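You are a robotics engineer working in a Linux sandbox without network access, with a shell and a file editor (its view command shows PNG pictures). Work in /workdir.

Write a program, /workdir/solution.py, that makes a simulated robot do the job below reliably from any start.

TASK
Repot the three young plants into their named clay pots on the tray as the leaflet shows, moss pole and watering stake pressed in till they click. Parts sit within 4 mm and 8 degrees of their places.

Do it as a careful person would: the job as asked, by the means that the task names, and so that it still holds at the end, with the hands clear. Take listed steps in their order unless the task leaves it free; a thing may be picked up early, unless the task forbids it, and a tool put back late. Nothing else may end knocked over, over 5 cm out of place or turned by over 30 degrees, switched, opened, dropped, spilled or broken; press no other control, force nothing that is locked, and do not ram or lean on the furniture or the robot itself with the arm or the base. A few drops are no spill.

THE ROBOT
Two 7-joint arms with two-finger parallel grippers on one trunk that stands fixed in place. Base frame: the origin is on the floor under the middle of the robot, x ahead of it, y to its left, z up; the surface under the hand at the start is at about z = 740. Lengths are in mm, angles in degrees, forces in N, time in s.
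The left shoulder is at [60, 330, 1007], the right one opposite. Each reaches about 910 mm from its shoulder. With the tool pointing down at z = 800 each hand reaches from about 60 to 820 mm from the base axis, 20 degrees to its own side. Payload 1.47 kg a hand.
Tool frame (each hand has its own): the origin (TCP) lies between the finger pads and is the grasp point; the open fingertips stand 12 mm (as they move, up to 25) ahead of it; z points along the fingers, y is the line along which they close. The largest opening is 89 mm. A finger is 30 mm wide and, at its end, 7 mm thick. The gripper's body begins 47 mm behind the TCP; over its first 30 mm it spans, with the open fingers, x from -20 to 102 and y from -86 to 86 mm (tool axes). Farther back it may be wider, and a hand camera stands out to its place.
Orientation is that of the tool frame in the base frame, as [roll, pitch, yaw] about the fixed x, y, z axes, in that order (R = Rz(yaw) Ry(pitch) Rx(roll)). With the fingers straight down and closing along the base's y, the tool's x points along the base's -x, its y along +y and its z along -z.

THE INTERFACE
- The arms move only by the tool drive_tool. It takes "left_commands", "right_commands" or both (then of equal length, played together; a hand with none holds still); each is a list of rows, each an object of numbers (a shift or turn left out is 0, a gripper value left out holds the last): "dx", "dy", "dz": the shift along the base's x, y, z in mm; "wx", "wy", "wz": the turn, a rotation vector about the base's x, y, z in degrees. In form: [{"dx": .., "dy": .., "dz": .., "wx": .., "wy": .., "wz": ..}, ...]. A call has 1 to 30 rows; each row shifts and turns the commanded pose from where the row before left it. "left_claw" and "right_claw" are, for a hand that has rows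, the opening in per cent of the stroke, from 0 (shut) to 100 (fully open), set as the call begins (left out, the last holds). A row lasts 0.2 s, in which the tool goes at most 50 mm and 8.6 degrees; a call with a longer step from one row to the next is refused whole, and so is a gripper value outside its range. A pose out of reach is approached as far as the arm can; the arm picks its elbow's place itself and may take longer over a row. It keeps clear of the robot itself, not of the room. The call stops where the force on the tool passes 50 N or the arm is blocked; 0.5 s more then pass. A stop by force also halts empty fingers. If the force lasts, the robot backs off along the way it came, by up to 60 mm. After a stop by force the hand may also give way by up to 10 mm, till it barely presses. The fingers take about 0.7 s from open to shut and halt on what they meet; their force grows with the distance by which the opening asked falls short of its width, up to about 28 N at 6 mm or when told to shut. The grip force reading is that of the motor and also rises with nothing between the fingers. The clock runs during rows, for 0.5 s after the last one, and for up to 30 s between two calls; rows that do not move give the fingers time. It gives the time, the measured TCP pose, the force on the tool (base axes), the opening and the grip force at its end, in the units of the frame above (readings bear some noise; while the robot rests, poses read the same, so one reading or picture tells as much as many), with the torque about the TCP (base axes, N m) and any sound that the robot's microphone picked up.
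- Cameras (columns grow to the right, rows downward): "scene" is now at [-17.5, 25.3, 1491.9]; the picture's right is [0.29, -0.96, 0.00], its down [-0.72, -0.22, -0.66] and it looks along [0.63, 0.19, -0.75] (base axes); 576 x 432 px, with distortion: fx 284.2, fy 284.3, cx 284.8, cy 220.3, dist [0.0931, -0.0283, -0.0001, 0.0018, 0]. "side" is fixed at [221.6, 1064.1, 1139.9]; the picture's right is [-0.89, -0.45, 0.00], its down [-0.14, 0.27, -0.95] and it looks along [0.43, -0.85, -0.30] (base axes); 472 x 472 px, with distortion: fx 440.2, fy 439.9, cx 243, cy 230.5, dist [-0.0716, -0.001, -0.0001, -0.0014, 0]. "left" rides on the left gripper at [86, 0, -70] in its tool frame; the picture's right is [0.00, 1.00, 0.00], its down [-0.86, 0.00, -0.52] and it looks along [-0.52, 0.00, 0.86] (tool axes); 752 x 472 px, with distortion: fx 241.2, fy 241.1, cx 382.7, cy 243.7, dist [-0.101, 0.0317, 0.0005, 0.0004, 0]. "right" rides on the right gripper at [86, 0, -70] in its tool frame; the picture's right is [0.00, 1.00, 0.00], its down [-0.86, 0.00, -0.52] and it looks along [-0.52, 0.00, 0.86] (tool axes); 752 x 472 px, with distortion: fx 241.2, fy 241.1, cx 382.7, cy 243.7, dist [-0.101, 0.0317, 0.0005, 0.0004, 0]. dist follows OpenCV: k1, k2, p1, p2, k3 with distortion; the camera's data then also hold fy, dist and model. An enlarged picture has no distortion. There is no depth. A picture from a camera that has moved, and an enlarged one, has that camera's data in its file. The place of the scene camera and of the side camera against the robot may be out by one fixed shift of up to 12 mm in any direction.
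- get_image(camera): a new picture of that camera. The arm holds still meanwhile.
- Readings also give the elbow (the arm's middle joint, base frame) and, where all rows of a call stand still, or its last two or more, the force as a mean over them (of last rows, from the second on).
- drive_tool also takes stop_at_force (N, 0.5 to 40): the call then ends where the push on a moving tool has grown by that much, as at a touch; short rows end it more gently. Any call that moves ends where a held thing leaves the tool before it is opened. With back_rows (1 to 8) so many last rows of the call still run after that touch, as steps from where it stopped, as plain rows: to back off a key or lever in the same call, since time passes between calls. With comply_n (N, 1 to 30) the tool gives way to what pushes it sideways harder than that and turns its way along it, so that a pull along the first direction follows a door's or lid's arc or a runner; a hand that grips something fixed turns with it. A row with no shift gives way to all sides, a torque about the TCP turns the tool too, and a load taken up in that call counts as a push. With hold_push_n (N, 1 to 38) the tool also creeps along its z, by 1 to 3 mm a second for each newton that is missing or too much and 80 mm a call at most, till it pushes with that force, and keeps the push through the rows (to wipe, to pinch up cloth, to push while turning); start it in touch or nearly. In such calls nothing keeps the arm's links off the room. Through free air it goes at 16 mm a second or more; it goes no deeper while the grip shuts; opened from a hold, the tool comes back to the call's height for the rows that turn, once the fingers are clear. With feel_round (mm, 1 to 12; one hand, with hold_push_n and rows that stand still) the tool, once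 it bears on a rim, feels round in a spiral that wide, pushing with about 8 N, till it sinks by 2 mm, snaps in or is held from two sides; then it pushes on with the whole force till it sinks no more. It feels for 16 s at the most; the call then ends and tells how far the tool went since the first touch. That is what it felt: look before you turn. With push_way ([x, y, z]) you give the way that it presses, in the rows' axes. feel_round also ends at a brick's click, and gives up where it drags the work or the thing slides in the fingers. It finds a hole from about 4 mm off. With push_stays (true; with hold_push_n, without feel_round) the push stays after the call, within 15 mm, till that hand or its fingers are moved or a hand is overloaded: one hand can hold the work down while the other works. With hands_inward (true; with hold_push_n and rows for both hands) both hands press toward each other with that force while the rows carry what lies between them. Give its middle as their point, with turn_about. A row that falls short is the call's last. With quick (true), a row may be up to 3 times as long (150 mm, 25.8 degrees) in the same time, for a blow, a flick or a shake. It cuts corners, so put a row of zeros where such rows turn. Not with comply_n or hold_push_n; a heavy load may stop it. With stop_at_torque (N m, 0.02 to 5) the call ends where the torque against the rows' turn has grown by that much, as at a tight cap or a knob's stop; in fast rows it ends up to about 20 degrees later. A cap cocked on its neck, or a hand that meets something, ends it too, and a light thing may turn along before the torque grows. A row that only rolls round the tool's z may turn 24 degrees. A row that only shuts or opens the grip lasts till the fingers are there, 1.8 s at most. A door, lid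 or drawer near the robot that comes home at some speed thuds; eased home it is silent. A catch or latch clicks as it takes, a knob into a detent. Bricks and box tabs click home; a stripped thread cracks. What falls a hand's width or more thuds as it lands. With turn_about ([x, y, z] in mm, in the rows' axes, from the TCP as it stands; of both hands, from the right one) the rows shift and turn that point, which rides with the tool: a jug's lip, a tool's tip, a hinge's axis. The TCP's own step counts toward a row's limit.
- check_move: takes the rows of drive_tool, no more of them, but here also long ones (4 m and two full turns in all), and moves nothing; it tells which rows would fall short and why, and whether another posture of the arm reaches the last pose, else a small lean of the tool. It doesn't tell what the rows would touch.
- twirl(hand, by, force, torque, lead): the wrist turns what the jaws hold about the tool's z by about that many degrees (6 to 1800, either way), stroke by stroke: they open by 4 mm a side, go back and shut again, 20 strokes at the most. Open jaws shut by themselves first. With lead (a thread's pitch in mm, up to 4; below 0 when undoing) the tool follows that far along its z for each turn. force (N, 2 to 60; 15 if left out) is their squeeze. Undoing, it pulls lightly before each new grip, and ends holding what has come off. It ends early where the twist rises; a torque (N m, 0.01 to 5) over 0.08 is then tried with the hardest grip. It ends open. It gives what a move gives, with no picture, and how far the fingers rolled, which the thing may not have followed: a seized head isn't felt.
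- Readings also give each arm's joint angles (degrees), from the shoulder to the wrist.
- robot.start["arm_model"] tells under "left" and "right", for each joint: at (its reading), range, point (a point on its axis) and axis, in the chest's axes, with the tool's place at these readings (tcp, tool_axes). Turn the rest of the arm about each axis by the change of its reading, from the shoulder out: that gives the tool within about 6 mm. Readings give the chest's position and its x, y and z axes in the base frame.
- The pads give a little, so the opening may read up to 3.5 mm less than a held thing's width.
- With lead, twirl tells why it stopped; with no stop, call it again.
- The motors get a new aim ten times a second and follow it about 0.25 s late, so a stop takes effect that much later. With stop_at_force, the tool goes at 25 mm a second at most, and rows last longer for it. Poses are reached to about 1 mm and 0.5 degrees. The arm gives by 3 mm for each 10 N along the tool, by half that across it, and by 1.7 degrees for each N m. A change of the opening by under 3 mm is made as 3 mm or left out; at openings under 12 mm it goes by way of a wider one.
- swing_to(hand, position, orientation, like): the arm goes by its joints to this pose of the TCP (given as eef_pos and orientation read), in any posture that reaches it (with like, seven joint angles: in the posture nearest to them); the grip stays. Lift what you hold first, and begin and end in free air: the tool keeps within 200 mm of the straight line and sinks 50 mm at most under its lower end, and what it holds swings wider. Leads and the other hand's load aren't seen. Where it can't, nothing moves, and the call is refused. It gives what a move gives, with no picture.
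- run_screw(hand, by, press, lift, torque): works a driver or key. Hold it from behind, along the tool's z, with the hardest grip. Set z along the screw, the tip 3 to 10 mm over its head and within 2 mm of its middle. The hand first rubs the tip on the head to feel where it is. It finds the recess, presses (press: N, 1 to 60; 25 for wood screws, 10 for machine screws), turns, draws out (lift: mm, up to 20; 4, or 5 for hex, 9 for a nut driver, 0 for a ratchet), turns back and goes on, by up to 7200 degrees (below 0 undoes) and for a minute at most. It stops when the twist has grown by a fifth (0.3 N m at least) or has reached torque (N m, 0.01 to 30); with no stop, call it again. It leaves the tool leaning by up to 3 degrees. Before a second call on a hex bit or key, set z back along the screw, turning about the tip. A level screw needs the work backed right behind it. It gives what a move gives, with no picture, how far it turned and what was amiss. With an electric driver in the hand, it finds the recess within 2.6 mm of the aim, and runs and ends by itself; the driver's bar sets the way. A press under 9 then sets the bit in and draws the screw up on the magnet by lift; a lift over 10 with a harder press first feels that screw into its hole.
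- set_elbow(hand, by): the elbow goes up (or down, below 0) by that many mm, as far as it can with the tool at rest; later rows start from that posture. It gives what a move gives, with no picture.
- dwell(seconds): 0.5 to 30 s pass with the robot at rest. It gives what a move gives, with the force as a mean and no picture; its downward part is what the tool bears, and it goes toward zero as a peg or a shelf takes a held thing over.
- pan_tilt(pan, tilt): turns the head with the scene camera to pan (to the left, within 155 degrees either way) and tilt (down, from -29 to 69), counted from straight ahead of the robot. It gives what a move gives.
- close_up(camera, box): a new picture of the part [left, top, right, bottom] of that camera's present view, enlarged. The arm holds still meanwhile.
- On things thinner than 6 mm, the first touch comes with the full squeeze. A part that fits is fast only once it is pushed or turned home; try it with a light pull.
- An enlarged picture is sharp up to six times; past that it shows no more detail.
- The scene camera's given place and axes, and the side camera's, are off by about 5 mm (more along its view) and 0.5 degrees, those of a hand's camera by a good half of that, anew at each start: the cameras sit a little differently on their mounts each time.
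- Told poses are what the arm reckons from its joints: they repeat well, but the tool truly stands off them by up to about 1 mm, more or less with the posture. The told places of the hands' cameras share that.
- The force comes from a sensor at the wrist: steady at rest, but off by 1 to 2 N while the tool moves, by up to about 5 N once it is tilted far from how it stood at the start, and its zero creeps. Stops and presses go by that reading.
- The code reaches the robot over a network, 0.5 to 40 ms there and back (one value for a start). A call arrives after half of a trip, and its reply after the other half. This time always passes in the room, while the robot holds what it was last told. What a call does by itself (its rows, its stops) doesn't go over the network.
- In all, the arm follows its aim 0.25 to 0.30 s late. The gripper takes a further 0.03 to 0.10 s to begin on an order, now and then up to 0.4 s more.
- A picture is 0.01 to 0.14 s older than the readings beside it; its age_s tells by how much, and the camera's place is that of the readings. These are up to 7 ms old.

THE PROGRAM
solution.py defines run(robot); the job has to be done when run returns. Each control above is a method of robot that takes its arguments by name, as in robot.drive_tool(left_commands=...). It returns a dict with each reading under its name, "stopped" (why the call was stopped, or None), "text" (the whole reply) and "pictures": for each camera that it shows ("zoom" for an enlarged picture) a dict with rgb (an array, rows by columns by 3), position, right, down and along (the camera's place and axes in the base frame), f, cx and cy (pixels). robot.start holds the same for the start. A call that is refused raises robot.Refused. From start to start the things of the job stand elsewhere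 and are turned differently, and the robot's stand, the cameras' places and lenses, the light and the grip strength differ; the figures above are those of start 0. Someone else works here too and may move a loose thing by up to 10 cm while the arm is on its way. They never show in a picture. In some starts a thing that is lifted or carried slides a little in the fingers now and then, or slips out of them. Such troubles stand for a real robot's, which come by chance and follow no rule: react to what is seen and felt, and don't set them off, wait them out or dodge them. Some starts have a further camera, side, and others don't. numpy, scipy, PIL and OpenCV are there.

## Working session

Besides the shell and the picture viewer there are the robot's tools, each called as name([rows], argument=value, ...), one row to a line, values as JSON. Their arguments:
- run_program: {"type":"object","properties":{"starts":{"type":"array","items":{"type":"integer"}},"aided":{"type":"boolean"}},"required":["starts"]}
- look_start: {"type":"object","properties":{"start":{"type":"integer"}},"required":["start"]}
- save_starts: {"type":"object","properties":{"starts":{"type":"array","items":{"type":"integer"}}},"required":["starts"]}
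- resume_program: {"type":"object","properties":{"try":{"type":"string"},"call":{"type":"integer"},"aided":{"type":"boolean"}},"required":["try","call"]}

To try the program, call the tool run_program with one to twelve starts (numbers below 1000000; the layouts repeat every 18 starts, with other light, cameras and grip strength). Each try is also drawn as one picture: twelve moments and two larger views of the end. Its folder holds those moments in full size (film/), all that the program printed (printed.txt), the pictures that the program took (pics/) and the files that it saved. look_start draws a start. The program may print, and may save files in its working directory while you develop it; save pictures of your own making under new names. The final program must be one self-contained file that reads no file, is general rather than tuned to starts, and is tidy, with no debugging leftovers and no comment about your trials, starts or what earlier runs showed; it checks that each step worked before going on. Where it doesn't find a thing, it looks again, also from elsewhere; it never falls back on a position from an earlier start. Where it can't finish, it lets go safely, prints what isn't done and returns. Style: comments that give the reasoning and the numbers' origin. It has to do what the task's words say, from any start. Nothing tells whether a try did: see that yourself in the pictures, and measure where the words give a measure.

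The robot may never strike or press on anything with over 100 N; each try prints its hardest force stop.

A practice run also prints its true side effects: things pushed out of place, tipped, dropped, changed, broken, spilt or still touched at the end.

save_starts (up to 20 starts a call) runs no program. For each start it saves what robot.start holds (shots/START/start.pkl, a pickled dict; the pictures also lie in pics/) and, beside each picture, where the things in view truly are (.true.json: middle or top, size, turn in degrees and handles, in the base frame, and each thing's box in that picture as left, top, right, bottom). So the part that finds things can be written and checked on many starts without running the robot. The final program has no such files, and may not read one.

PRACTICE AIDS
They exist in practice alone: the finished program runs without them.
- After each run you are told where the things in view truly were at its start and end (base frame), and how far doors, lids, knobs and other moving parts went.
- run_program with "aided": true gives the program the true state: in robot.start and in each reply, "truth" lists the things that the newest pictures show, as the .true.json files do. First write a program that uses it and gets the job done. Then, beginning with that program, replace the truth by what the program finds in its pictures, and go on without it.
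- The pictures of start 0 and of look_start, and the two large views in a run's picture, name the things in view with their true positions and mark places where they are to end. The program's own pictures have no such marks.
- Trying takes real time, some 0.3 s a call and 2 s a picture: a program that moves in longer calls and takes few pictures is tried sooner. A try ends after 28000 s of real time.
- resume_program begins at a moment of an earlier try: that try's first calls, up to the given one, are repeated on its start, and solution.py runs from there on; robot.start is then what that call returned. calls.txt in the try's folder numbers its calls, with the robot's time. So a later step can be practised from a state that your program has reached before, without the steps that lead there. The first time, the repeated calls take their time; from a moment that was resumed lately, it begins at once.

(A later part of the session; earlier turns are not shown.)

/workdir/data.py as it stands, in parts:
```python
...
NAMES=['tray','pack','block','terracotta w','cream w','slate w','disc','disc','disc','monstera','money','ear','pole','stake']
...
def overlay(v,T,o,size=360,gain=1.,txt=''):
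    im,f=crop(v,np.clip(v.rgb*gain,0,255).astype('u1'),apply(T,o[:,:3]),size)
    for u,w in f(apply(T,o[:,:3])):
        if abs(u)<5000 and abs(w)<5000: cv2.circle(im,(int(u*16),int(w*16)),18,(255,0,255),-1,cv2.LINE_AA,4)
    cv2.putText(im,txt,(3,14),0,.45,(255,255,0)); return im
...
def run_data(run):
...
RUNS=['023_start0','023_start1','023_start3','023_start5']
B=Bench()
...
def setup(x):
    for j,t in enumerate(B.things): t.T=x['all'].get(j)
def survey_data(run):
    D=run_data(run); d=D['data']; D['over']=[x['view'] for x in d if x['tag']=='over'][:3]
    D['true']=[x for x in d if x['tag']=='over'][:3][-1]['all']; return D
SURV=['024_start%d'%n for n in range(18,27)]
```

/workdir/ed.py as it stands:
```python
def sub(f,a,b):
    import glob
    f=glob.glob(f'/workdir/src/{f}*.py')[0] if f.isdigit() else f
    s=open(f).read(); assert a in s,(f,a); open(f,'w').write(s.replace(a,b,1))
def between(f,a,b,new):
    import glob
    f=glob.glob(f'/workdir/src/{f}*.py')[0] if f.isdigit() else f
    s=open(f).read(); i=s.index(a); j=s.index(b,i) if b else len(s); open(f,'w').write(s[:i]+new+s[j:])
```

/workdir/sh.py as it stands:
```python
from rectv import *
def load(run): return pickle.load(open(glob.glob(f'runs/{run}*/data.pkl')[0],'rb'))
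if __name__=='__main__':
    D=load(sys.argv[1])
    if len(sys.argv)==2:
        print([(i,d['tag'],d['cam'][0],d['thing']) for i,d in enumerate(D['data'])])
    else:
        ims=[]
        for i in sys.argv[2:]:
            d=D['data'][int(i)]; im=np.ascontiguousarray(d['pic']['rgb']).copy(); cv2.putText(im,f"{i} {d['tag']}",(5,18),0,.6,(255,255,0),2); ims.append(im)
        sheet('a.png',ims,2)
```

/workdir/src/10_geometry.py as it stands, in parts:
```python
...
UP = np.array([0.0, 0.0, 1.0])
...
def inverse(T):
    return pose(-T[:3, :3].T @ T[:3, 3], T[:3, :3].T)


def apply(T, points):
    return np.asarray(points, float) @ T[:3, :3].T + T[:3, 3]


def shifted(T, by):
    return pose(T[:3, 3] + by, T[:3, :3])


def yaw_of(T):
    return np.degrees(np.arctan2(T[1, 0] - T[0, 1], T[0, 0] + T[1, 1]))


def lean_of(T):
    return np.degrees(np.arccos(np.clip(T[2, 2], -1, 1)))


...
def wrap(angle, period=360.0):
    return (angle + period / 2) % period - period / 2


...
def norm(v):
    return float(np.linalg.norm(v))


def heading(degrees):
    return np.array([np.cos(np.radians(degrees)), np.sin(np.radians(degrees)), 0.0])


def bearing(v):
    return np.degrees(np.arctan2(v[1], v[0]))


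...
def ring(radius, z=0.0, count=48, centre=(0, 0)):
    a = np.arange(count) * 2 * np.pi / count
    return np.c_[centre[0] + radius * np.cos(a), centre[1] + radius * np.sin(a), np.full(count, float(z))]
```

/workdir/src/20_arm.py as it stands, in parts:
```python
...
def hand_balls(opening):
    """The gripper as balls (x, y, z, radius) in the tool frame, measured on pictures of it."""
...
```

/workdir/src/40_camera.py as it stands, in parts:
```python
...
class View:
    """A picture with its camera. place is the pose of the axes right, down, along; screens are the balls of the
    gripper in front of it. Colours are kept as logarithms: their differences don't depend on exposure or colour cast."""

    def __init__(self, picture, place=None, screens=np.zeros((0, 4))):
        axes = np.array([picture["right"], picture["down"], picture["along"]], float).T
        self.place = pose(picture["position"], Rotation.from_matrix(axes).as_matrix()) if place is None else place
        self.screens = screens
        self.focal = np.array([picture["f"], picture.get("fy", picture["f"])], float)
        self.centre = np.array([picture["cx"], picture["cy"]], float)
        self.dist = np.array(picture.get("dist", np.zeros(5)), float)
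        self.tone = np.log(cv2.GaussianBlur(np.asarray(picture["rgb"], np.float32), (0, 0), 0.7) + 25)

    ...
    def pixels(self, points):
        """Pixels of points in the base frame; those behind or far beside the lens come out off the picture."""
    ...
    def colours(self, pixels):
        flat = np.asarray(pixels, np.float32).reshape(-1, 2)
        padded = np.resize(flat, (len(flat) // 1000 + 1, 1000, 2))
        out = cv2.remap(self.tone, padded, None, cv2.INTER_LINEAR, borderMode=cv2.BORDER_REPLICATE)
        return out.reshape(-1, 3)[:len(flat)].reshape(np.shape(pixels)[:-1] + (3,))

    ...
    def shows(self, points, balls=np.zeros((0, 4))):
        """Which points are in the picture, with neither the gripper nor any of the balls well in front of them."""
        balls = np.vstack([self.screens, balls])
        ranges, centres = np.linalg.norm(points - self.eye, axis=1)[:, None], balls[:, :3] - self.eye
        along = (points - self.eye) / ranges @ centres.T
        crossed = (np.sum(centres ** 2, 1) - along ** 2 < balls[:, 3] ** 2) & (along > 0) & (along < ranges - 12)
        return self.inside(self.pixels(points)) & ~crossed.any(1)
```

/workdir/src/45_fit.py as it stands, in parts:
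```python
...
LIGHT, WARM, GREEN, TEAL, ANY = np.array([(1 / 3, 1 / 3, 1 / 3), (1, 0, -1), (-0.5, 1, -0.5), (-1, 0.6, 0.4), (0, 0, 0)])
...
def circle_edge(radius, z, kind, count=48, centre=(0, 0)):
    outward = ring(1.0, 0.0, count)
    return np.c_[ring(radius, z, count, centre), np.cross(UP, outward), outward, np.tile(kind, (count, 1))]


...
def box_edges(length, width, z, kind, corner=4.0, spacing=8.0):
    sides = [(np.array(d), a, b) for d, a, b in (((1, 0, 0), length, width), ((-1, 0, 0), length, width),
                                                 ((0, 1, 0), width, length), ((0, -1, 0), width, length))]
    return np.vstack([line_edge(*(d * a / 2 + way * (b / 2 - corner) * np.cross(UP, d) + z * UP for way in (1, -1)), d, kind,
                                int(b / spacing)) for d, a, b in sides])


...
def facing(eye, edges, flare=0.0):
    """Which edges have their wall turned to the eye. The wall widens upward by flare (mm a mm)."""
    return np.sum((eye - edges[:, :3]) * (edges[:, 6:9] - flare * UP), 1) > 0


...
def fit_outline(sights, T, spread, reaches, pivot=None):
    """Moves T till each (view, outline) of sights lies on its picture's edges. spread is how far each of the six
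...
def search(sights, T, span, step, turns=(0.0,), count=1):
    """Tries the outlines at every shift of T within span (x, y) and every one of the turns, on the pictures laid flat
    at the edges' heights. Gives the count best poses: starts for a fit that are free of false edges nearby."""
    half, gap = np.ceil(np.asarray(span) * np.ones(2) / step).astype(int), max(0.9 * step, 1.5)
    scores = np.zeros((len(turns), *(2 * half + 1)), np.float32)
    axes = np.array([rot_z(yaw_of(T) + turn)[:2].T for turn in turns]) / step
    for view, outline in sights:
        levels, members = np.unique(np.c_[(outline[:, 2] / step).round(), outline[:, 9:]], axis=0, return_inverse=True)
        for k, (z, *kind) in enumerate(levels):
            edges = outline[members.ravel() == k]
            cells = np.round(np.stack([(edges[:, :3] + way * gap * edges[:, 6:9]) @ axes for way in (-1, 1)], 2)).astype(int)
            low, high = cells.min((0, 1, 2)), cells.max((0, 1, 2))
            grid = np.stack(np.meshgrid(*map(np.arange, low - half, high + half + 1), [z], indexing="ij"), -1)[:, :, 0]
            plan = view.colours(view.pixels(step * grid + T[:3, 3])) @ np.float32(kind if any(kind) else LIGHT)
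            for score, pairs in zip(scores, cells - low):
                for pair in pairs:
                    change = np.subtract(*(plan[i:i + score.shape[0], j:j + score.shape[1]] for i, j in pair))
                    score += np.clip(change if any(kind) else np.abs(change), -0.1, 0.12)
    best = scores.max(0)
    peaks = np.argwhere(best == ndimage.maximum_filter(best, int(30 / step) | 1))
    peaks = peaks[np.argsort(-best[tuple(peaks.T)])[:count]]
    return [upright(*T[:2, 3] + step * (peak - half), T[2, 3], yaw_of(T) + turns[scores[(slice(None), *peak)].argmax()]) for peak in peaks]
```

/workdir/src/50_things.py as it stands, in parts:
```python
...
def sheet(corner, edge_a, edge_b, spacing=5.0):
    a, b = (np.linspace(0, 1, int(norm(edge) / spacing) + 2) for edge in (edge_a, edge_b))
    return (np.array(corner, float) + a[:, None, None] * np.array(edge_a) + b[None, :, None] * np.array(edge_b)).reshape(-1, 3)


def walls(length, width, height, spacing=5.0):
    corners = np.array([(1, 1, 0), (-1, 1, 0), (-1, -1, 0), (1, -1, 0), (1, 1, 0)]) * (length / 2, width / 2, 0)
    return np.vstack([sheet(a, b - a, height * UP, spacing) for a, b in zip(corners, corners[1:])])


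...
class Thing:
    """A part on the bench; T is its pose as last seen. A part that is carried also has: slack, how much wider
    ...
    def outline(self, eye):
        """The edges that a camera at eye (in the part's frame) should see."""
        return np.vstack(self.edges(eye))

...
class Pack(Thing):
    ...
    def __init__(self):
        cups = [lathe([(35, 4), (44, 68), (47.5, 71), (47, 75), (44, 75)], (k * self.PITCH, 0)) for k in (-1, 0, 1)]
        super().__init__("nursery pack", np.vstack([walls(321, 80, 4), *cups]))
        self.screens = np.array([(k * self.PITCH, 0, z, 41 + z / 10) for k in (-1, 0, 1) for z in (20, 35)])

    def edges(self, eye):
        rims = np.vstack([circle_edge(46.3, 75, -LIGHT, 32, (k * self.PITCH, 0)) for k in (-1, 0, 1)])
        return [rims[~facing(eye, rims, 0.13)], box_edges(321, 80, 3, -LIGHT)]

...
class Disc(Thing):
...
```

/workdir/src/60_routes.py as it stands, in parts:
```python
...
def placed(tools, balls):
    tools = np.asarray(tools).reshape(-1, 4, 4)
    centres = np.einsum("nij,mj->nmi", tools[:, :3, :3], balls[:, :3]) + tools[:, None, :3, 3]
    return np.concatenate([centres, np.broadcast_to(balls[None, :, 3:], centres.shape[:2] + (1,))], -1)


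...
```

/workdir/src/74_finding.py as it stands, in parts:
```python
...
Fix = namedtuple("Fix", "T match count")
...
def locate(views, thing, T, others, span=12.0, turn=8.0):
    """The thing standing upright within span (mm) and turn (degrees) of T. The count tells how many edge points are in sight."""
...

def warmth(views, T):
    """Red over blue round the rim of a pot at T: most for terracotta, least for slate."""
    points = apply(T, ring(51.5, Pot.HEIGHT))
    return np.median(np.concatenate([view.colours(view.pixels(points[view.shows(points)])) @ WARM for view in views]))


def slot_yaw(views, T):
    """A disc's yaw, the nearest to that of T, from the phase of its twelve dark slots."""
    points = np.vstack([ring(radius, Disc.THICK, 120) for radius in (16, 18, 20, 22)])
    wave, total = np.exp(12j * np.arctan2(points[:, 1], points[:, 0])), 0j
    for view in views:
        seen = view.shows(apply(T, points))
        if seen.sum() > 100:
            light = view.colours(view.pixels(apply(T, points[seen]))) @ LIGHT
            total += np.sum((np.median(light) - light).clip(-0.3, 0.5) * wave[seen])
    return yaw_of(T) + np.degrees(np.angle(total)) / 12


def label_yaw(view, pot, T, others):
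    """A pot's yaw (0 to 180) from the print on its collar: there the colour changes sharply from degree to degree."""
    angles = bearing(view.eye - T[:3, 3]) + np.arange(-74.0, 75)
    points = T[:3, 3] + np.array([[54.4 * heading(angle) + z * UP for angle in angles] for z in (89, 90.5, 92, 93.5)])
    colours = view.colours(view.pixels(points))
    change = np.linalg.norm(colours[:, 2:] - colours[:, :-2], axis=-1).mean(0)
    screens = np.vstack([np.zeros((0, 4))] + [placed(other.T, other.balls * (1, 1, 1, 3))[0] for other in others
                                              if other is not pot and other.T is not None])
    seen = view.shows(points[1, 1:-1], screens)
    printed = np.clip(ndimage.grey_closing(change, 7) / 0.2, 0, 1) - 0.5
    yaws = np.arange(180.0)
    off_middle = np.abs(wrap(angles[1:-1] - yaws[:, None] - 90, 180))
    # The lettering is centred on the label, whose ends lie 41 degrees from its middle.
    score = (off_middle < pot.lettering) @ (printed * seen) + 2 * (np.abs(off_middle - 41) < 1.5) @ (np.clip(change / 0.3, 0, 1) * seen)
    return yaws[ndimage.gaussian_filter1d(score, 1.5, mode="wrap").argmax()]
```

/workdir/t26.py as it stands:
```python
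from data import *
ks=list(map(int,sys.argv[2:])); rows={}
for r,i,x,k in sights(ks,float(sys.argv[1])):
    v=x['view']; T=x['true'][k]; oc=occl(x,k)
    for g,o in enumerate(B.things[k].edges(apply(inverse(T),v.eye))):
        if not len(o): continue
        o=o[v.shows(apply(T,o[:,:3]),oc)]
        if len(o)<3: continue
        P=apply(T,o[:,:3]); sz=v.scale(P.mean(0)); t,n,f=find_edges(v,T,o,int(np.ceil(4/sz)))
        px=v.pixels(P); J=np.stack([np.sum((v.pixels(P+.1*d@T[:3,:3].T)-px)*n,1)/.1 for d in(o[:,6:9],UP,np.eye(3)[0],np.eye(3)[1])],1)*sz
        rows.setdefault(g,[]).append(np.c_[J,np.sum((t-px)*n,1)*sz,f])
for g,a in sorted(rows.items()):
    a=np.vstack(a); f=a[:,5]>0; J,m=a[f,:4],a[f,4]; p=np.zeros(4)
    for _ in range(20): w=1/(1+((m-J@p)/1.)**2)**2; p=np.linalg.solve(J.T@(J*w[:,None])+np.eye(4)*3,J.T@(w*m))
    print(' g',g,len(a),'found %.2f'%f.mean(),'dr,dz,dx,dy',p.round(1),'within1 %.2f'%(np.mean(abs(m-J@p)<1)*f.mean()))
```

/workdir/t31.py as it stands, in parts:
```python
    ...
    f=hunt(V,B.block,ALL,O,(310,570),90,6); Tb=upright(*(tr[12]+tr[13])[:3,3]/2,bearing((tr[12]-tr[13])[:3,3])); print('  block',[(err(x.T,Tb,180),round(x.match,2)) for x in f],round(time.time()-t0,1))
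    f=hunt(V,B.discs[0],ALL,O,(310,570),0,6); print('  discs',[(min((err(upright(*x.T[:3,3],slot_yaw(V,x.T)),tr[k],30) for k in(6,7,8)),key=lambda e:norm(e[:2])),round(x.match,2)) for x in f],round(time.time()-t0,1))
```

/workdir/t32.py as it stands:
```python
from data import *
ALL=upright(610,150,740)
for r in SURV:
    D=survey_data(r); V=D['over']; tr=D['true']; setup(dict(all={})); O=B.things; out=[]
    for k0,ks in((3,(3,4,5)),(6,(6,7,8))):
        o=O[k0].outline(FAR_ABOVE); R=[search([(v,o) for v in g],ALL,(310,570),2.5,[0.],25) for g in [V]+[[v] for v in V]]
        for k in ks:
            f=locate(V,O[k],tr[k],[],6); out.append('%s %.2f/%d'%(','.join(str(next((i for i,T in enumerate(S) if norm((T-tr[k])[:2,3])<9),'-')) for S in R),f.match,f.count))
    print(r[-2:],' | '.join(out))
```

```bash
cd /workdir && sed -i 's/np.abs(change), -0.1, 0.12)/np.abs(change), -0.15, 0.25)/' src/45_fit.py && python3 - <<'E'
from ed import *
sub('40','''        self.screens = screens
''','''        self.screens = screens[np.linalg.norm(screens[:, :3] - self.eye, axis=1) > 45]
''')
sub('40',"gripper in front of it.","gripper, of which the camera's own housing doesn't count.\n   ")
between('74','def warmth','def slot_yaw','''def warmth(views, T):
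    """Red over blue on the far inner wall of a pot at T: most for terracotta, least for slate."""
    wall, tones = circle_edge(47, 91, WARM), []
    for view in views:
        points = apply(T, wall[~facing(apply(inverse(T), view.eye), wall, -0.1), :3])
        tones += list(view.colours(view.pixels(points[view.shows(points)])) @ WARM)
    return np.median(tones) if tones else 0.0


''')
E
python3 t32.py;python3 t31.py 2>&1 | sed 's/np.float[0-9]*//g; s/, /,/g' | cut -c1-200 | grep -v tray
```

```text
18 2,0,0,- 0.85/343 | 1,1,2,0 0.92/438 | 0,2,1,1 0.88/422 | 0,1,1,0 1.00/144 | 1,2,2,2 1.00/144 | 2,0,0,1 1.00/144
19 1,1,1,0 0.90/455 | 2,2,2,2 0.88/424 | 0,0,0,1 0.91/435 | 0,0,0,1 0.96/144 | 1,1,2,2 0.97/144 | 2,2,1,0 0.90/144
20 2,0,1,2 0.96/364 | 1,1,2,0 0.88/452 | 0,2,0,1 0.91/431 | 3,1,18,- 0.49/144 | 0,0,0,0 1.00/144 | 1,2,1,1 1.00/144
21 2,1,0,2 0.89/368 | 1,2,2,1 0.84/451 | 0,0,1,0 0.96/446 | 1,0,0,1 0.95/144 | 2,1,2,2 0.97/144 | 0,2,1,0 0.98/144
22 2,1,1,- 0.90/343 | 1,2,2,1 0.79/456 | 0,0,0,0 0.98/450 | 0,2,1,1 1.00/144 | 1,1,2,2 0.98/144 | 2,0,0,0 0.96/144
23 1,1,1,- 0.95/338 | 2,2,2,- 0.78/344 | 0,0,0,0 0.91/453 | 1,0,0,2 0.83/144 | 2,2,2,1 0.86/138 | 0,1,1,0 1.00/144
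24 1,0,1,1 0.92/455 | 2,2,2,2 0.86/452 | 0,1,0,0 0.93/449 | 0,0,0,1 1.00/142 | 1,1,1,2 1.00/144 | 2,2,2,0 0.98/144
25 1,1,1,0 0.84/429 | 2,2,2,- 0.77/346 | 0,0,0,1 0.86/428 | 0,2,2,1 0.99/144 | 2,1,0,2 0.90/144 | 1,0,1,0 1.00/144
26 2,0,1,4 0.99/366 | 1,2,2,1 0.85/408 | 0,1,0,0 0.99/430 | 1,2,2,0 1.00/144 | 0,1,0,1 1.00/144 | 2,0,1,2 0.99/139
024_start18
  pots [(0.92,(0.24)),(0.88,(0.04)),(0.84,(0.78))] 2.7 [6.1,0.7,0.0] 0.99 [2.4,1.4,-1.0] 0.76 [2.2,1.1,-1.0] 0.88 
  pack [([1.6,1.8,0.5],0.6)] 5.5
  block [([1.2,1.7,-0.1],0.83),([250.5,512.2,-87.1],0.53)] 6.5
  discs [([2.7,1.5,-0.7],1.0),([2.3,1.1,-0.7],1.0),([1.4,0.7,-0.0],1.0)] 6.9
024_start19
  pots [(0.91,(0.07)),(0.9,(0.83)),(0.88,(0.28))] 2.6 [1.8,2.6,0.0] 0.97 [0.7,1.2,1.0] 0.7 [1.0,0.8,-18.0] 0.9 
  pack [([-1.2,5.4,1.1],0.66)] 5.6
  block [([3.4,1.7,1.0],0.82)] 6.5
  discs [([1.9,0.9,-0.3],0.97),([1.7,1.1,-0.2],0.96),([1.8,0.7,0.1],0.89),([98.4,-318.1,-5.9],0.54)] 7.0
024_start20
  pots [(0.96,(0.79)),(0.91,(0.05)),(0.88,(0.24))] 2.6 [-1.6,0.4,1.0] 0.79 [-0.2,1.5,0.0] 0.52 [-0.5,0.6,0.0] 0.77 
  pack [([0.3,1.0,1.1],0.51)] 5.6
  block [([0.6,0.7,0.0],0.87)] 6.5
  discs [([-0.4,1.0,0.6],1.0),([-0.8,1.2,-0.4],1.0),([-0.0,0.8,0.5],0.94),([244.5,-231.7,3.1],0.51)] 6.9
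024_start21
  pots [(0.96,(0.13)),(0.88,(0.89)),(0.84,(0.29))] 2.6 [2.1,0.1,-1.0] 0.8 [2.1,2.0,-1.0] 0.54 [1.0,1.7,10.0] 0.82 
  pack [([-3.2,8.3,-0.7],0.61)] 5.3
  block [([-0.6,2.0,-0.7],0.84),([184.5,641.9,70.0],0.57)] 6.3
  discs [([0.3,2.1,0.5],1.0),([-0.4,0.9,-0.3],0.98),([0.7,0.6,0.6],0.96),([153.2,-131.7,6.7],0.71)] 6.7
024_start22
  pots [(0.98,(0.1)),(0.9,(0.86)),(0.79,(0.31))] 2.8 [-1.9,-0.1,1.0] 0.96 [0.1,-1.8,1.0] 0.71 [0.4,-1.3,9.0] 0.92 
  pack [([0.8,2.2,0.5],0.73)] 5.7
  block [([1.5,-2.1,-0.4],0.88),([189.2,612.1,84.5],0.52)] 6.7
  discs [([1.1,-0.3,0.3],1.0),([1.3,-1.9,-0.0],0.98),([1.4,-1.0,0.2],0.97),([144.1,109.0,-4.1],0.6),([268.3,1.6,-2.8],0.51)] 7.2
024_start23
  pots [(0.95,(0.86)),(0.91,(0.1)),(0.78,(0.3))] 2.8 [-2.5,-0.1,-1.0] 0.97 [-0.8,-0.8,-1.0] 0.69 [-0.7,-0.6,-20.0] 0.92 
  pack [([3.2,3.3,-0.9],0.65),([110.5,-36.2,1.5],0.54)] 5.8
  block [([0.2,0.1,-0.3],0.91)] 6.7
  discs [([0.9,-0.1,0.3],1.0),([0.0,-1.1,0.6],0.86),([-0.4,0.2,1.0],0.83),([144.9,306.9,-12.2],0.69)] 7.1
024_start24
  pots [(0.93,(0.09)),(0.92,(0.82)),(0.86,(0.29))] 2.8 [2.3,1.7,1.0] 0.98 [1.5,2.5,0.0] 0.8 [0.9,1.3,-1.0] 0.92 
  pack [([1.1,1.7,0.1],0.59)] 5.7
  block [([1.2,2.0,-0.5],0.84)] 6.7
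  discs [([1.0,1.8,-0.4],1.0),([0.6,1.9,-0.3],1.0),([3.4,0.7,-0.3],0.97)] 7.1
024_start25
  pots [(0.86,(0.05)),(0.84,(0.79)),(0.77,(0.25))] 2.8 [0.3,4.1,0.0] 0.98 [0.1,4.0,-1.0] 0.76 [-0.1,3.0,-1.0] 0.88 
  pack [([-1.0,2.1,0.5],0.6)] 5.7
  block [([-0.2,3.3,-2.6],0.85)] 6.5
  discs [([-0.5,2.9,-0.7],1.0),([0.5,2.9,-0.1],0.99),([0.2,4.1,-0.2],0.89),([173.4,-83.3,-13.3],0.81),([41.9,-327.4,-12.7],0.53),([179.6,-314.7,4.9],0.5),([117.7,-19.6,0.4],0.52)] 7.0
024_start26
  pots [(0.99,(0.07)),(0.99,(0.83)),(0.84,(0.28))] 2.6 [1.4,-0.0,-3.0] 0.66 [1.2,0.3,1.0] 0.55 [1.7,-0.0,1.0] 0.72 
  pack [([4.2,4.6,0.2],0.64)] 5.5
  block [([1.8,-0.0,-0.1],0.85)] 6.4
  discs [([2.3,-0.7,0.1],1.0),([2.0,-0.7,0.4],1.0),([1.8,-0.1,-0.4],0.99),([49.9,-295.3,9.9],0.56)] 6.8
```

```bash
cd /workdir && python3 - <<'E'
from data import *
ims=[]
D=run_data('023_start0')
for i in(116,115,107,7,52,45):
    x=D['data'][i]; v=x['view']; T=x['all'][1]; o=B.pack.outline(apply(inverse(T),v.eye)); ims.append(overlay(v,T,o,480,1.5))
sheet('a.png',ims,3)
E
```

```text
(no output)
```

View /workdir/a.png

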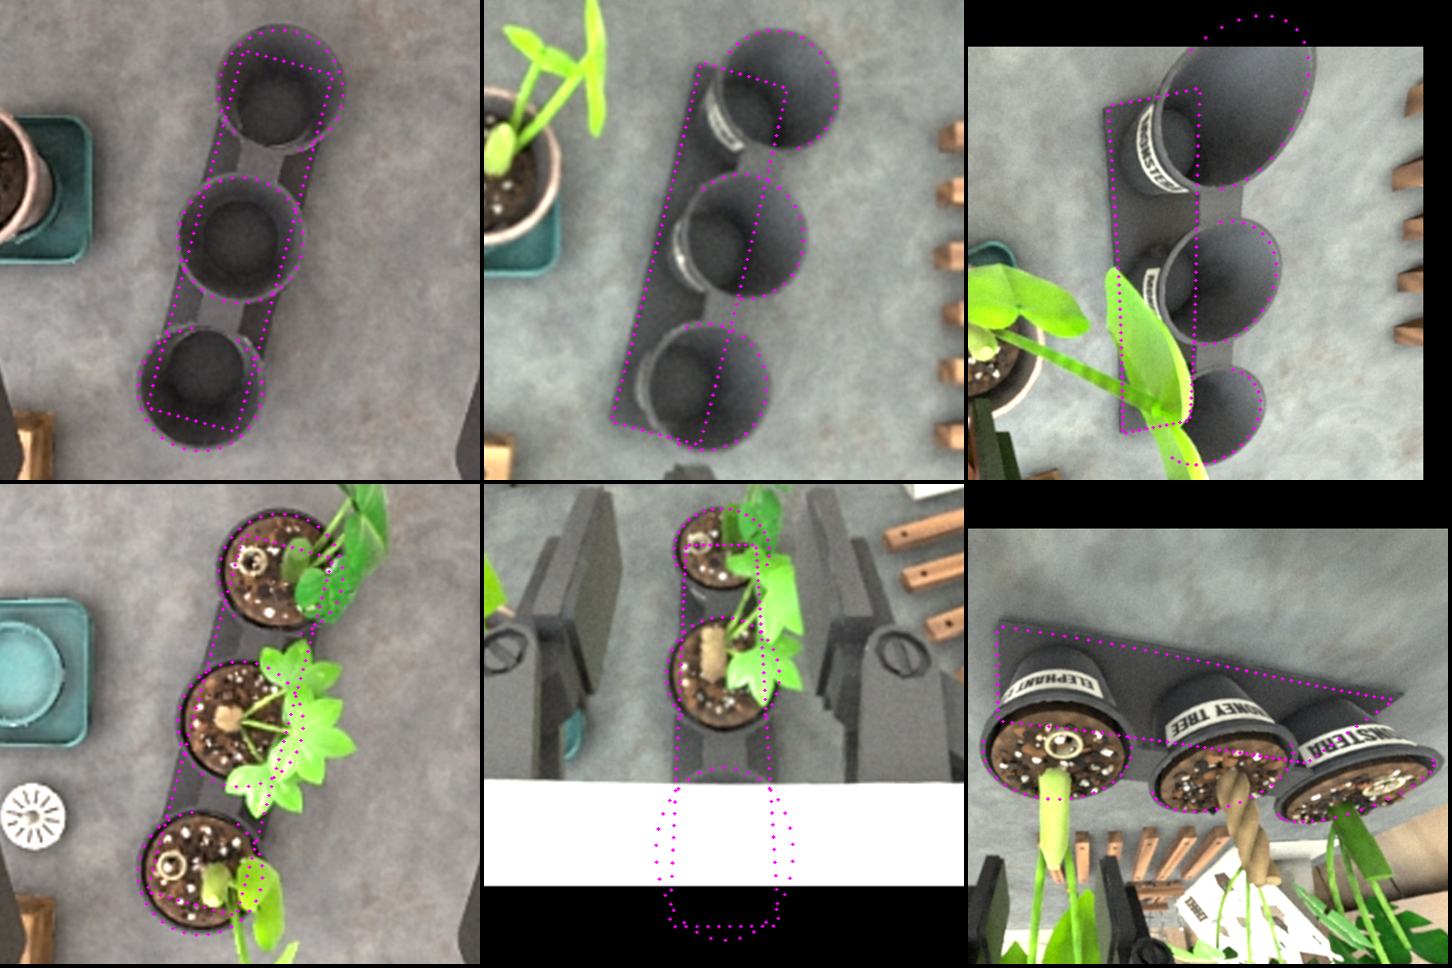

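```bash
cd /workdir && python3 - <<'E'
from ed import *
sub('50','''        rims = np.vstack([circle_edge(46.3, 75, -LIGHT, 32, (k * self.PITCH, 0)) for k in (-1, 0, 1)])
        return [rims[~facing(eye, rims, 0.13)], box_edges(321, 80, 3, -LIGHT)]''','''        rims = np.vstack([circle_edge(48, 74, -LIGHT, 32, (k * self.PITCH, 0)) for k in (-1, 0, 1)])
        plate = box_edges(322, 85, 2, -LIGHT)
        return [rims[~facing(eye, rims, 0.13)], plate[facing(eye, plate, -0.15)]]''')
sub('50','walls(321, 80, 4)','walls(322, 85, 4)'); sub('50','for z in (20, 35)]','for z in (20, 45)]')
between('74','def slot_yaw','def label_yaw','''def slots(views, T):
    """A disc's twelve dark slots as a wave round its top: the yaw nearest to that of T, and the depth in the clearest view."""
    points = np.vstack([ring(radius, Disc.THICK, 120) for radius in (16, 18, 20, 22)])
    wave, sums = np.exp(12j * np.arctan2(points[:, 1], points[:, 0])), [0j]
    for view in views:
        seen = view.shows(apply(T, points))
        if seen.sum() > 100:
            light = view.colours(view.pixels(apply(T, points[seen]))) @ LIGHT
            sums.append(np.mean((np.median(light) - light).clip(-0.3, 0.5) * wave[seen]))
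    return yaw_of(T) + np.degrees(np.angle(sum(sums))) / 12, np.abs(sums).max()


''')
sub('t31.py','slot_yaw(V,x.T)','slots(V,x.T)[0]'); sub('t31.py',"key=lambda e:norm(e[:2])),round(x.match,2))","key=lambda e:norm(e[:2])),round(x.match,2),round(slots(V,x.T)[1],3))")
E
python3 t26.py 560 1 | cut -c1-200; python3 t31.py 2>&1 | sed 's/np.float[0-9]*//g; s/, /,/g' | cut -c1-250 | grep -E 'pack|discs'; cat > t33.py <<'E'
from data import *
for r in SURV:
    D=survey_data(r); setup(dict(all={})); out=[]
    for k,x in zip((3,4,5),[x for x in D['data'] if x['tag']=='label']):
        v=x['view']; T0=D['true'][k]; g=locate([v],B.things[k],T0,[],30)
        out.append('%4d (%4d)'%(wrap(label_yaw(v,B.things[k],g.T,[])-yaw_of(T0),180),wrap(yaw_of(T0)+90-bearing(v.eye-T0[:3,3]),180)))
    print(r[-2:],*out)
E
python3 t33.py
```

```text
 g 0 3913 found 0.90 dr,dz,dx,dy [-1.2  0.8 -0.2 -0. ] within1 0.29
 g 1 3615 found 0.94 dr,dz,dx,dy [ 2.1  0.5  3.1 -0.2] within1 0.37
  pack [([1.7,2.1,-0.9],0.7)] 5.7
  discs [([2.7,1.5,-0.7],1.0,(0.065)),([2.3,1.1,-0.7],1.0,(0.065)),([1.4,0.7,-0.0],1.0,(0.076))] 7.1
  pack [([-0.7,4.3,0.1],0.83),([102.9,50.5,-0.0],0.55)] 5.7
  discs [([1.9,0.9,-0.3],0.97,(0.065)),([1.7,1.1,-0.2],0.96,(0.062)),([1.8,0.7,0.1],0.89,(0.051)),([98.4,-318.1,-5.9],0.54,(0.012))] 7.0
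  pack [([0.0,2.8,0.9],0.7),([113.9,14.4,0.6],0.55)] 5.9
  discs [([-0.4,1.0,0.6],1.0,(0.047)),([-0.8,1.2,-0.4],1.0,(0.045)),([-0.0,0.8,0.5],0.94,(0.044)),([244.5,-231.7,3.1],0.51,(0.005))] 7.3
  pack [([-1.3,4.5,-0.5],0.75)] 5.4
  discs [([0.3,2.1,0.5],1.0,(0.044)),([-0.4,0.9,-0.3],0.98,(0.046)),([0.7,0.6,0.6],0.96,(0.05)),([153.2,-131.7,6.7],0.71,(0.001))] 6.8
  pack [([2.0,-0.6,0.4],0.82),([115.1,24.4,0.5],0.59),([-110.9,-24.8,-0.2],0.53)] 5.6
  discs [([1.1,-0.3,0.3],1.0,(0.084)),([1.3,-1.9,-0.0],0.98,(0.082)),([1.4,-1.0,0.2],0.97,(0.089)),([144.1,109.0,-4.1],0.6,(0.001)),([268.3,1.6,-2.8],0.51,(0.005))] 6.9
  pack [([3.0,2.5,-0.2],0.74),([110.1,-39.2,-0.3],0.6)] 5.8
  discs [([0.9,-0.1,0.3],1.0,(0.06)),([0.0,-1.1,0.6],0.86,(0.053)),([-0.4,0.2,1.0],0.83,(0.062)),([144.9,306.9,-12.2],0.69,(0.003))] 7.2
  pack [([1.3,4.7,0.2],0.78),([-113.3,-7.7,-0.7],0.53),([115.9,16.3,-0.2],0.52)] 5.8
  discs [([1.0,1.8,-0.4],1.0,(0.049)),([0.6,1.9,-0.3],1.0,(0.037)),([3.4,0.7,-0.3],0.97,(0.062))] 7.2
  pack [([-0.8,4.2,0.3],0.66),([111.7,30.3,-2.4],0.51)] 5.7
  discs [([-0.5,2.9,-0.7],1.0,(0.047)),([0.5,2.9,-0.1],0.99,(0.052)),([0.2,4.1,-0.2],0.89,(0.06)),([173.4,-83.3,-13.3],0.81,(0.001)),([41.9,-327.4,-12.7],0.53,(0.015)),([179.6,-314.7,4.5],0.5,(0.025)),([117.7,-19.6,0.4],0.52,(0.006))] 7.1
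  pack [([3.8,1.4,-0.1],0.77),([111.6,-38.1,0.1],0.63)] 5.4
  discs [([2.3,-0.7,0.1],1.0,(0.063)),([2.0,-0.7,0.4],1.0,(0.063)),([1.8,-0.1,-0.4],0.99,(0.057)),([49.9,-295.3,9.9],0.56,(0.009))] 6.9
18    0 (  68)   -1 ( -58)   -1 ( -15)
19    0 ( -28)    2 (  18)  -23 (  50)
20    3 (  64)    0 ( -36)    0 (   5)
21   -1 ( -31)   -1 (  24)   10 ( -40)
22    1 (  72)    1 ( -17)    9 ( -38)
23   -1 (  20)   -1 (  36)  -20 (  50)
24    1 (  49)    0 ( -38)   -1 ( -68)
25    0 (  47)   -1 (  53)   -1 ( -20)
26   -1 ( -62)    1 ( -34)    1 ( -27)
```

```bash
cd /workdir && python3 - <<'E'
from data import *
for r,k in((SURV[1],5),(SURV[3],5),(SURV[2],3),(SURV[1],4),(SURV[6],5)):
    D=survey_data(r); x=[x for x in D['data'] if x['tag']=='label'][k-3]; view=x['view']; T0=D['true'][k]; T=locate([view],B.things[k],T0,[],30).T
    angles = bearing(view.eye - T[:3, 3]) + np.arange(-74.0, 75)
    points = T[:3, 3] + np.array([[54.4 * heading(angle) + z * UP for angle in angles] for z in (89, 90.5, 92, 93.5)])
    colours = view.colours(view.pixels(points))
    change = np.linalg.norm(colours[:, 2:] - colours[:, :-2], axis=-1).mean(0)
    print(''.join(str(min(9,int(c*20))) for c in change)); c=wrap(yaw_of(T0)+90-bearing(view.eye-T0[:3,3]),180)
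    print(''.join('|' if abs(abs(wrap(a-c,180))-41)<.5 else '^' if abs(a-c)<.5 else ' ' for a in range(-73,74)))
E
```

```text
000000000110000000000000000000000000000000000000000000000000000000100000001220000698010004995835869389163251314411221112312212112200011111011110011
                                                                                  |                                        ^                       
011100111010101111110102214162451742024365387228946737922959652397100000596000000000110011000000100000000000111000000000000000000000000000000011111
                                 ^                                        |                                                                        
000000000000000000000000000000000000000000000000000000000000000000000011000000000000000001110000117950000000000001159717344153122143210100111001111
                                                                                                |                                        ^         
000111111100000000000000000000000000000000000000001210011000000899294976949918949343909596397389713991818321233164143343321011100000000000000000000
                                                  |                                        ^                                        |              
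454322222342112552499569399178696429981000069920000000000000000000000000000000000000000000000101321000000000000000000110000000000001111100001235664
    ^                                        |                                                                                                 |   
```

```bash
cd /workdir && python3 - <<'E'
from ed import *
between('74','    angles = bearing(view.eye','''zzzz''' if 0 else None,'''    aside = np.arange(-74.0, 75)
    angles = bearing(view.eye - T[:3, 3]) + aside
    points = T[:3, 3] + np.array([[54.4 * heading(angle) + z * UP for angle in angles] for z in (89, 90.5, 92, 93.5)])
    colours = view.colours(view.pixels(points))
    # Toward the pot's sides the letters crowd together and blur, so less change is asked for there.
    change = np.linalg.norm(np.gradient(colours, axis=1), axis=-1).mean(0) / (0.02 + 0.14 * np.cos(np.radians(aside)) ** 2)
    seen = view.shows(points[1], screens_of(others, pot))
    printed = np.minimum(ndimage.grey_closing(change, 5), 1) * seen
    yaws = np.arange(180.0)
    off_middle = np.abs(wrap(angles - yaws[:, None] - 90, 180))
    # The lettering is centred on the label, whose ends lie 41 degrees from its middle.
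    score = (off_middle < pot.lettering) @ (printed - 0.3 * seen) + (1.0 * (np.abs(off_middle - 41) < 1.5) - (off_middle > 44)) @ printed
    return yaws[ndimage.gaussian_filter1d(score, 1.5, mode="wrap").argmax()]
''')
between('74','def sights_of','    outlines =','''def screens_of(things, but):
    """The things as balls so large that no ray slips through between them."""
    return np.vstack([Thing.screens] + [placed(thing.T, thing.balls * (1, 1, 1, 3))[0] for thing in things
                                        if thing is not but and thing.T is not None])


def sights_of(views, thing, T, others=()):
    """For each view, that part of the thing's outline at T which nothing hides."""
    screens = np.vstack([placed(T, thing.screens)[0], screens_of(others, thing)])
''')
E
python3 t33.py
```

```text
18    1 (  68)  -15 ( -58)   -1 ( -15)
19    0 ( -28)    3 (  18)   -7 (  50)
20    2 (  64)    0 ( -36)    1 (   5)
21   -1 ( -31)    1 (  24)   -1 ( -40)
22    1 (  72)    0 ( -17)   -1 ( -38)
23    0 (  20)   -1 (  36)  -10 (  50)
24    0 (  49)   -1 ( -38)   -2 ( -68)
25    0 (  47)   -2 (  53)   -1 ( -20)
26   -2 ( -62)    1 ( -34)    0 ( -27)
```

```bash
cd /workdir && cat > t34.py <<'E'
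from data import *
for r,k in((SURV[0],4),(SURV[1],5),(SURV[5],5),(SURV[1],4),(SURV[7],4)):
    D=survey_data(r); x=[x for x in D['data'] if x['tag']=='label'][k-3]; view=x['view']; T0=D['true'][k]; T=locate([view],B.things[k],T0,[],30).T
    aside=np.arange(-74.0, 75); angles = bearing(view.eye - T[:3, 3]) + aside
    points = T[:3, 3] + np.array([[54.4 * heading(angle) + z * UP for angle in angles] for z in (89, 90.5, 92, 93.5)])
    colours = view.colours(view.pixels(points))
    change = np.linalg.norm(np.gradient(colours, axis=1), axis=-1).mean(0) / (0.02 + 0.14 * np.cos(np.radians(aside)) ** 2)
    print(''.join(str(min(9,int(c*9))) for c in change)); c=wrap(yaw_of(T0)+90-bearing(view.eye-T0[:3,3]),180)
    print(''.join('|' if abs(abs(wrap(a-c,180))-41)<.5 else '^' if abs(a-c)<.5 else ' ' for a in range(-74,75)))
E
python3 t34.py
```

```text
54759526786997999999999999899799998999999992000000001389211001101100000111011100000111011000000001011010001001101122101000010014552112322456755567959
               ^                                        |                                                                                            
32234432146631233331110011110011011010000110000010000000110000001001100000013301008990111069989699995992964936288345533479457474587333444453777655899
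                                                                                   |                                        ^                        
65346888512333221222101110001111010110000100110000000000000001211111110000001220210399900000999999999999999999999999998999999959999994999987769659989
                                                                                    |                                        ^                       
65666788764311100000000110000000000000000000000000013201111000019993969999599299695649197994995999259929296435673993978978622333211222233344543222234
                                                   |                                        ^                                        |               
89877643211100000000000000000000000001000000010000000000000000000011111100001000110012121001000000399949999998597699999991999999899996999996289999999
                                                                                      |                                        ^                     
```

```bash
cd /workdir && python3 - <<'E'
from ed import *
sub('74','''    # Toward the pot's sides the letters crowd together and blur, so less change is asked for there.
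    change = np.linalg.norm(np.gradient(colours, axis=1), axis=-1).mean(0) / (0.02 + 0.14 * np.cos(np.radians(aside)) ** 2)
    seen = view.shows(points[1], screens_of(others, pot))
''','''    # Toward the pot's sides the letters crowd together and blur: less change is asked for there, and it counts for less.
    frontal = np.cos(np.radians(aside)) ** 2
    change = np.linalg.norm(np.gradient(colours, axis=1), axis=-1).mean(0) / (0.04 + 0.12 * frontal)
    seen = frontal * view.shows(points[1], screens_of(others, pot))
''')
sub('74',"(printed - 0.3 * seen) + (1.0 * (np.abs(off_middle - 41) < 1.5) - (off_middle > 44)) @ printed","(printed - 0.45 * seen) + (np.abs(off_middle - 41) < 1.5) @ printed")
sub('70','34)]','33)]')
E
python3 t33.py
```

```text
18    0 (  68)   -1 ( -58)   -1 ( -15)
19    0 ( -28)    1 (  18)    0 (  50)
20    2 (  64)   -1 ( -36)    0 (   5)
21   -1 ( -31)   -1 (  24)   -1 ( -40)
22    1 (  72)    1 ( -17)    0 ( -38)
23    0 (  20)   -1 (  36)    0 (  50)
24    1 (  49)    0 ( -38)   -1 ( -68)
25    0 (  47)   -1 (  53)   -1 ( -20)
26   -1 ( -62)    0 ( -34)    2 ( -27)
```

```bash
cd /workdir && cat >> src/74_finding.py <<'E'


def track(view, thing, hold):
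    """The held thing's pose in the tool's frame, in which the view is given too. Between flat pads it can
    slide along them and swivel about their normal; the other three freedoms give only a little."""
    sights, fixes = sights_of([view], thing, hold), []
    for slide in ((0, 0, 0), (0, 0, 6), (6, 0, 2), (-6, 0, 2)):
        T, _ = fit_outline(sights, shifted(hold, slide), (5, 1, 5, 1.5, 5, 1.5), (6.0, 3.0), np.zeros(3))
        fixes.append(Fix(*fit_outline(sights_of([view], thing, T), T, (3, 0.7, 3, 1, 3, 1), (2.0, 1.5), np.zeros(3)), len(sights[0][1])))
    return max(fixes, key=lambda fix: fix.match - 0.004 * norm(fix.T[:3, 3] - hold[:3, 3]))
E
cat > t35.py <<'E'
from data import *
C={3:50.5,4:50.5,5:50.5,6:15.5,7:15.5,8:15.5,9:113,10:108,11:124,12:111,13:62}
ks=list(map(int,sys.argv[1:])); ims=[]
for r in RUNS:
    D=run_data(r)
    for i,x in enumerate(D['data']):
        k=x['thing']
        if x['tag'] not in('gripped','lifted','above','near') or x['cam']=='scene' or k not in ks: continue
        h=x['cam']; hold=[l[1] for l in x['load'] if l[0]==k][0]; th=B.things[k]
        v=View(x['pic'],D['mount'][h],hand_balls(round(x['state'][h+'_opening']))); v.rgb=x['view'].rgb
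        f=track(v,th,hold); T=x['tool']@f.T; T0=x['tool']@hold; c=np.array([0,-9.2*(9<=k<=11),C[k]])
        ts=[t for t in x['truth'] if NAMES[k] in t['name']]
        if not ts: continue
        t=min(ts,key=lambda t:norm(apply(T0,c)-t['centre']))
        if x['tag']=='gripped': g=inverse(hold); print('\n%s %3d k%d %4d/%d%s'%(r[-1],i,k,bearing(g[:3,2]),180-lean_of(g),'t' if g[2,0]>0 else ' '),end=' ')
        P=lambda a:'%d,%d,%d'%tuple(np.round(a))
        if x['tag']!='lifted': print('| %s>%s t%d/%.1f y%d q%.1f'%(P(apply(T0,c)-t['centre']),P(apply(T,c)-t['centre']),t['tilt'],lean_of(T),0 if th.round else wrap(yaw_of(T)-t['yaw']),f.match),end=' ')
        if x['tag']=='above' and len(ims)<12: ims.append(overlay(v,f.T,sights_of([v],th,f.T)[0][1],330,txt=f'{r} {i}'))
sheet('a.png',ims,4)
E
python3 t35.py 3 4 5 6 7 8 9 10 11 12 13 2>&1 | cut -c1-170
```

```text
0  10 k3    0/10  | 0,0,0>0,0,0 t0/0.4 y0 q0.9 | 0,0,0>0,-1,-1 t0/0.6 y0 q0.9 
0  16 k4   32/10t | 0,-1,1>0,0,1 t0/0.6 y0 q0.8 | 0,-2,1>0,-1,1 t1/0.4 y0 q0.8 
0  22 k5  135/10  | 0,0,0>0,0,0 t0/0.3 y0 q0.8 | -1,0,6>0,0,0 t0/0.1 y0 q0.9 
0  28 k6    0/7t | 0,0,0>-1,-1,1 t0/3.5 y0 q1.0 | 0,0,-1>-1,-1,1 t0/1.1 y0 q0.9 
0  34 k7   28/7t | 0,0,0>0,1,0 t0/1.5 y0 q1.0 | 0,0,0>1,-1,2 t1/2.7 y0 q0.9 
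0  40 k8    1/8t | 0,0,0>0,0,0 t0/0.3 y0 q1.0 | -1,-1,0>0,-1,2 t0/1.8 y0 q1.0 
0  46 k11  -81/29  | 0,0,0>0,0,0 t0/0.9 y0 q0.5 | 0,0,2>0,-1,-1 t0/0.7 y0 q0.7 | 0,0,2>-1,0,-1 t1/0.7 y0 q0.6 
0  54 k10    0/75t | 0,0,0>-1,0,1 t0/0.4 y0 q0.6 | 0,0,-1>0,0,0 t0/0.3 y0 q0.7 | 1,0,0>1,0,0 t0/0.4 y0 q0.7 
0  62 k10    0/60t | 0,0,-1>0,0,-1 t0/0.5 y0 q0.7 | 1,0,0>1,0,0 t0/0.7 y0 q0.6 | 1,0,-1>0,0,0 t0/0.8 y0 q0.6 
0  70 k9   44/74t | -1,1,0>-1,2,-2 t0/0.8 y0 q0.7 | -1,1,1>-2,2,-1 t2/1.4 y0 q0.6 | -1,1,2>-2,1,0 t2/1.4 y-1 q0.6 
0  78 k9  -90/45t | 0,1,0>1,0,-1 t0/1.1 y0 q0.8 | 1,-4,2>0,1,-2 t2/2.5 y-1 q0.8 | 0,-5,1>-1,0,-3 t2/3.2 y0 q0.8 
0  86 k9   44/85t | 0,0,0>0,0,0 t0/0.5 y0 q0.6 | 1,1,-2>1,1,-1 t5/2.2 y-1 q0.4 | 1,1,-2>2,1,-2 t5/1.9 y-2 q0.3 
0  96 k12  119/45t | 1,0,0>1,0,-4 t0/0.1 y0 q0.9 | 1,0,0>0,0,-1 t0/0.4 y0 q1.0 | 0,0,0>0,0,-3 t1/0.5 y0 q0.7 
0 104 k13  104/15t | 0,0,0>-2,0,-1 t0/0.8 y0 q0.8 | 0,0,0>-1,1,0 t0/0.3 y0 q0.9 | 0,-1,0>1,-2,1 t0/1.2 y0 q0.9 
1  10 k3   76/10  | 1,0,0>0,0,1 t0/0.2 y0 q0.9 | 2,0,0>1,0,0 t1/0.5 y0 q1.0 
1  16 k4  -58/10  | 0,1,0>0,0,1 t0/0.4 y0 q0.8 | 1,1,0>0,0,0 t1/0.3 y0 q0.8 
1  22 k5  163/10t | -1,1,1>0,1,0 t0/0.5 y0 q0.9 | 1,1,0>0,1,-1 t0/0.3 y0 q0.9 
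3  10 k3   59/10  | 1,0,0>0,1,2 t0/0.2 y0 q1.0 | 1,0,0>0,1,1 t1/0.5 y0 q1.0 
3  16 k4   91/10  | 1,0,0>1,0,1 t0/0.5 y0 q0.8 | 1,0,1>1,0,1 t0/0.3 y0 q0.7 
3  22 k5  162/10t | 0,2,0>-1,2,1 t0/0.6 y0 q0.8 | 1,3,0>0,2,1 t0/0.7 y0 q0.9 
3  28 k8   -2/7  | 0,0,0>0,1,1 t1/1.0 y0 q0.9 | 0,0,0>-1,1,1 t0/1.1 y0 q0.9 
3  34 k6   90/15t | 0,0,0>1,0,2 t0/2.3 y0 q1.0 | -1,0,0>0,0,2 t0/1.0 y0 q0.9 
3  40 k7  119/16t | 0,1,0>0,1,1 t0/1.5 y0 q0.9 | -1,1,0>0,2,2 t0/0.7 y0 q1.0 
3  46 k11  -20/71t | 0,-1,-1>1,-2,0 t0/1.8 y0 q0.6 | 1,-1,0>2,-2,0 t0/2.1 y0 q0.6 | 0,0,-1>2,-1,-1 t0/2.0 y1 q0.6 
3  54 k11  -81/59t | 0,0,0>0,0,1 t0/0.6 y0 q0.7 | -1,0,0>0,0,1 t0/0.3 y0 q0.7 | 0,0,0>1,0,0 t0/0.2 y0 q0.7 
3  62 k10    0/75t | 1,1,-1>0,2,1 t1/0.7 y-1 q0.6 | 0,1,-2>0,2,-1 t1/0.8 y0 q0.6 | -1,0,-2>-1,1,-1 t1/0.7 y-1 q0.6 
3  70 k10    0/60t | 1,1,-1>1,1,0 t1/0.9 y0 q0.6 | 1,0,0>1,-1,1 t0/0.8 y0 q0.6 | 1,0,-1>0,0,1 t0/0.4 y0 q0.5 
3  78 k9   44/84t | -1,0,0>0,1,1 t0/0.9 y0 q0.5 | -1,-1,0>0,1,1 t0/0.6 y0 q0.7 | -2,-1,0>-1,1,0 t0/0.4 y0 q0.7 
3  86 k9   44/84t | 0,-1,0>1,-1,1 t0/0.7 y0 q0.6 | -1,1,1>-1,-1,2 t1/0.8 y0 q0.5 | 0,0,1>-1,-1,2 t1/1.0 y0 q0.6 
3  96 k12   74/45t | 0,0,0>0,0,-2 t0/0.4 y0 q1.0 | -1,0,0>-1,0,-2 t0/0.8 y0 q1.0 | 0,0,-1>-1,0,-3 t0/0.6 y0 q1.0 
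3 104 k13   74/30t | 0,0,0>1,-1,1 t0/1.0 y0 q0.8 | 0,0,1>1,0,2 t0/0.3 y0 q0.8 | 0,0,0>3,1,2 t0/2.3 y0 q0.8 
5  10 k3    0/10t | 0,0,0>1,1,1 t0/0.3 y0 q1.0 | 0,0,0>1,0,0 t0/0.3 y0 q0.9 
5  16 k4  135/10  | -1,0,1>0,0,0 t0/0.5 y0 q1.0 | 1,1,0>1,0,0 t0/0.2 y0 q0.9 
5  22 k5  -45/10  | -1,0,0>-1,0,0 t0/0.5 y0 q0.9 | 1,1,0>1,0,0 t0/0.6 y0 q0.9 
5  28 k6  134/0t | 0,0,0>1,1,0 t0/0.4 y0 q0.9 | 0,0,-1>1,1,0 t0/0.6 y0 q0.9 
5  34 k7 -149/16  | 0,0,0>1,1,0 t0/0.2 y0 q0.9 | 1,0,0>0,1,1 t0/0.8 y0 q0.7 
5  40 k8   -1/8t | 0,-1,0>-1,0,2 t0/3.2 y0 q1.0 | 1,0,-1>-1,0,1 t0/5.1 y0 q1.0 
5  46 k11  -81/30  | 1,0,-1>0,1,-1 t0/0.7 y0 q0.6 | 0,1,0>-1,0,-1 t1/0.6 y0 q0.7 | 0,1,0>-1,1,-1 t0/0.2 y0 q0.6 
5  54 k10  -15/59t | 1,1,-1>0,1,-1 t0/0.7 y-1 q0.6 | 1,0,-1>1,0,-1 t0/1.0 y0 q0.6 | 1,0,-1>1,0,0 t0/1.1 y0 q0.6 
5  62 k10    0/60t | 1,0,-1>1,0,-1 t1/1.1 y0 q0.6 | 1,0,0>1,1,0 t1/1.5 y-1 q0.6 | 1,0,-1>0,1,0 t0/0.9 y-1 q0.5 
5  70 k9   44/74t | 0,0,0>1,-1,0 t0/0.5 y-1 q0.6 | 0,-1,0>1,1,1 t1/1.3 y-1 q0.7 | 0,0,1>1,1,1 t1/1.6 y-1 q0.7 
5  78 k9  -89/45t | 0,0,0>1,0,0 t0/0.3 y0 q0.8 | 0,0,0>0,1,0 t0/0.7 y0 q0.8 | -1,0,0>-1,0,0 t0/0.3 y0 q0.8 
5  86 k9   44/84t | -1,1,0>0,0,0 t1/0.9 y0 q0.7 | -2,-1,0>0,-1,-2 t2/1.2 y0 q0.4 | -1,-1,0>1,-1,-2 t2/1.4 y0 q0.3 
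5  96 k12  104/29t | 1,0,0>-2,0,-2 t0/1.7 y0 q0.7 | 1,0,1>2,-1,-3 t0/1.5 y0 q0.8 | 1,-1,-1>-3,0,-2 t0/2.3 y0 q0.9 
5 104 k13   44/14t | 1,0,0>0,1,0 t0/0.6 y0 q0.9 | 0,1,0>0,1,0 t0/0.4 y0 q0.9 | 1,0,0>1,0,0 t0/0.4 y0 q0.9 
```

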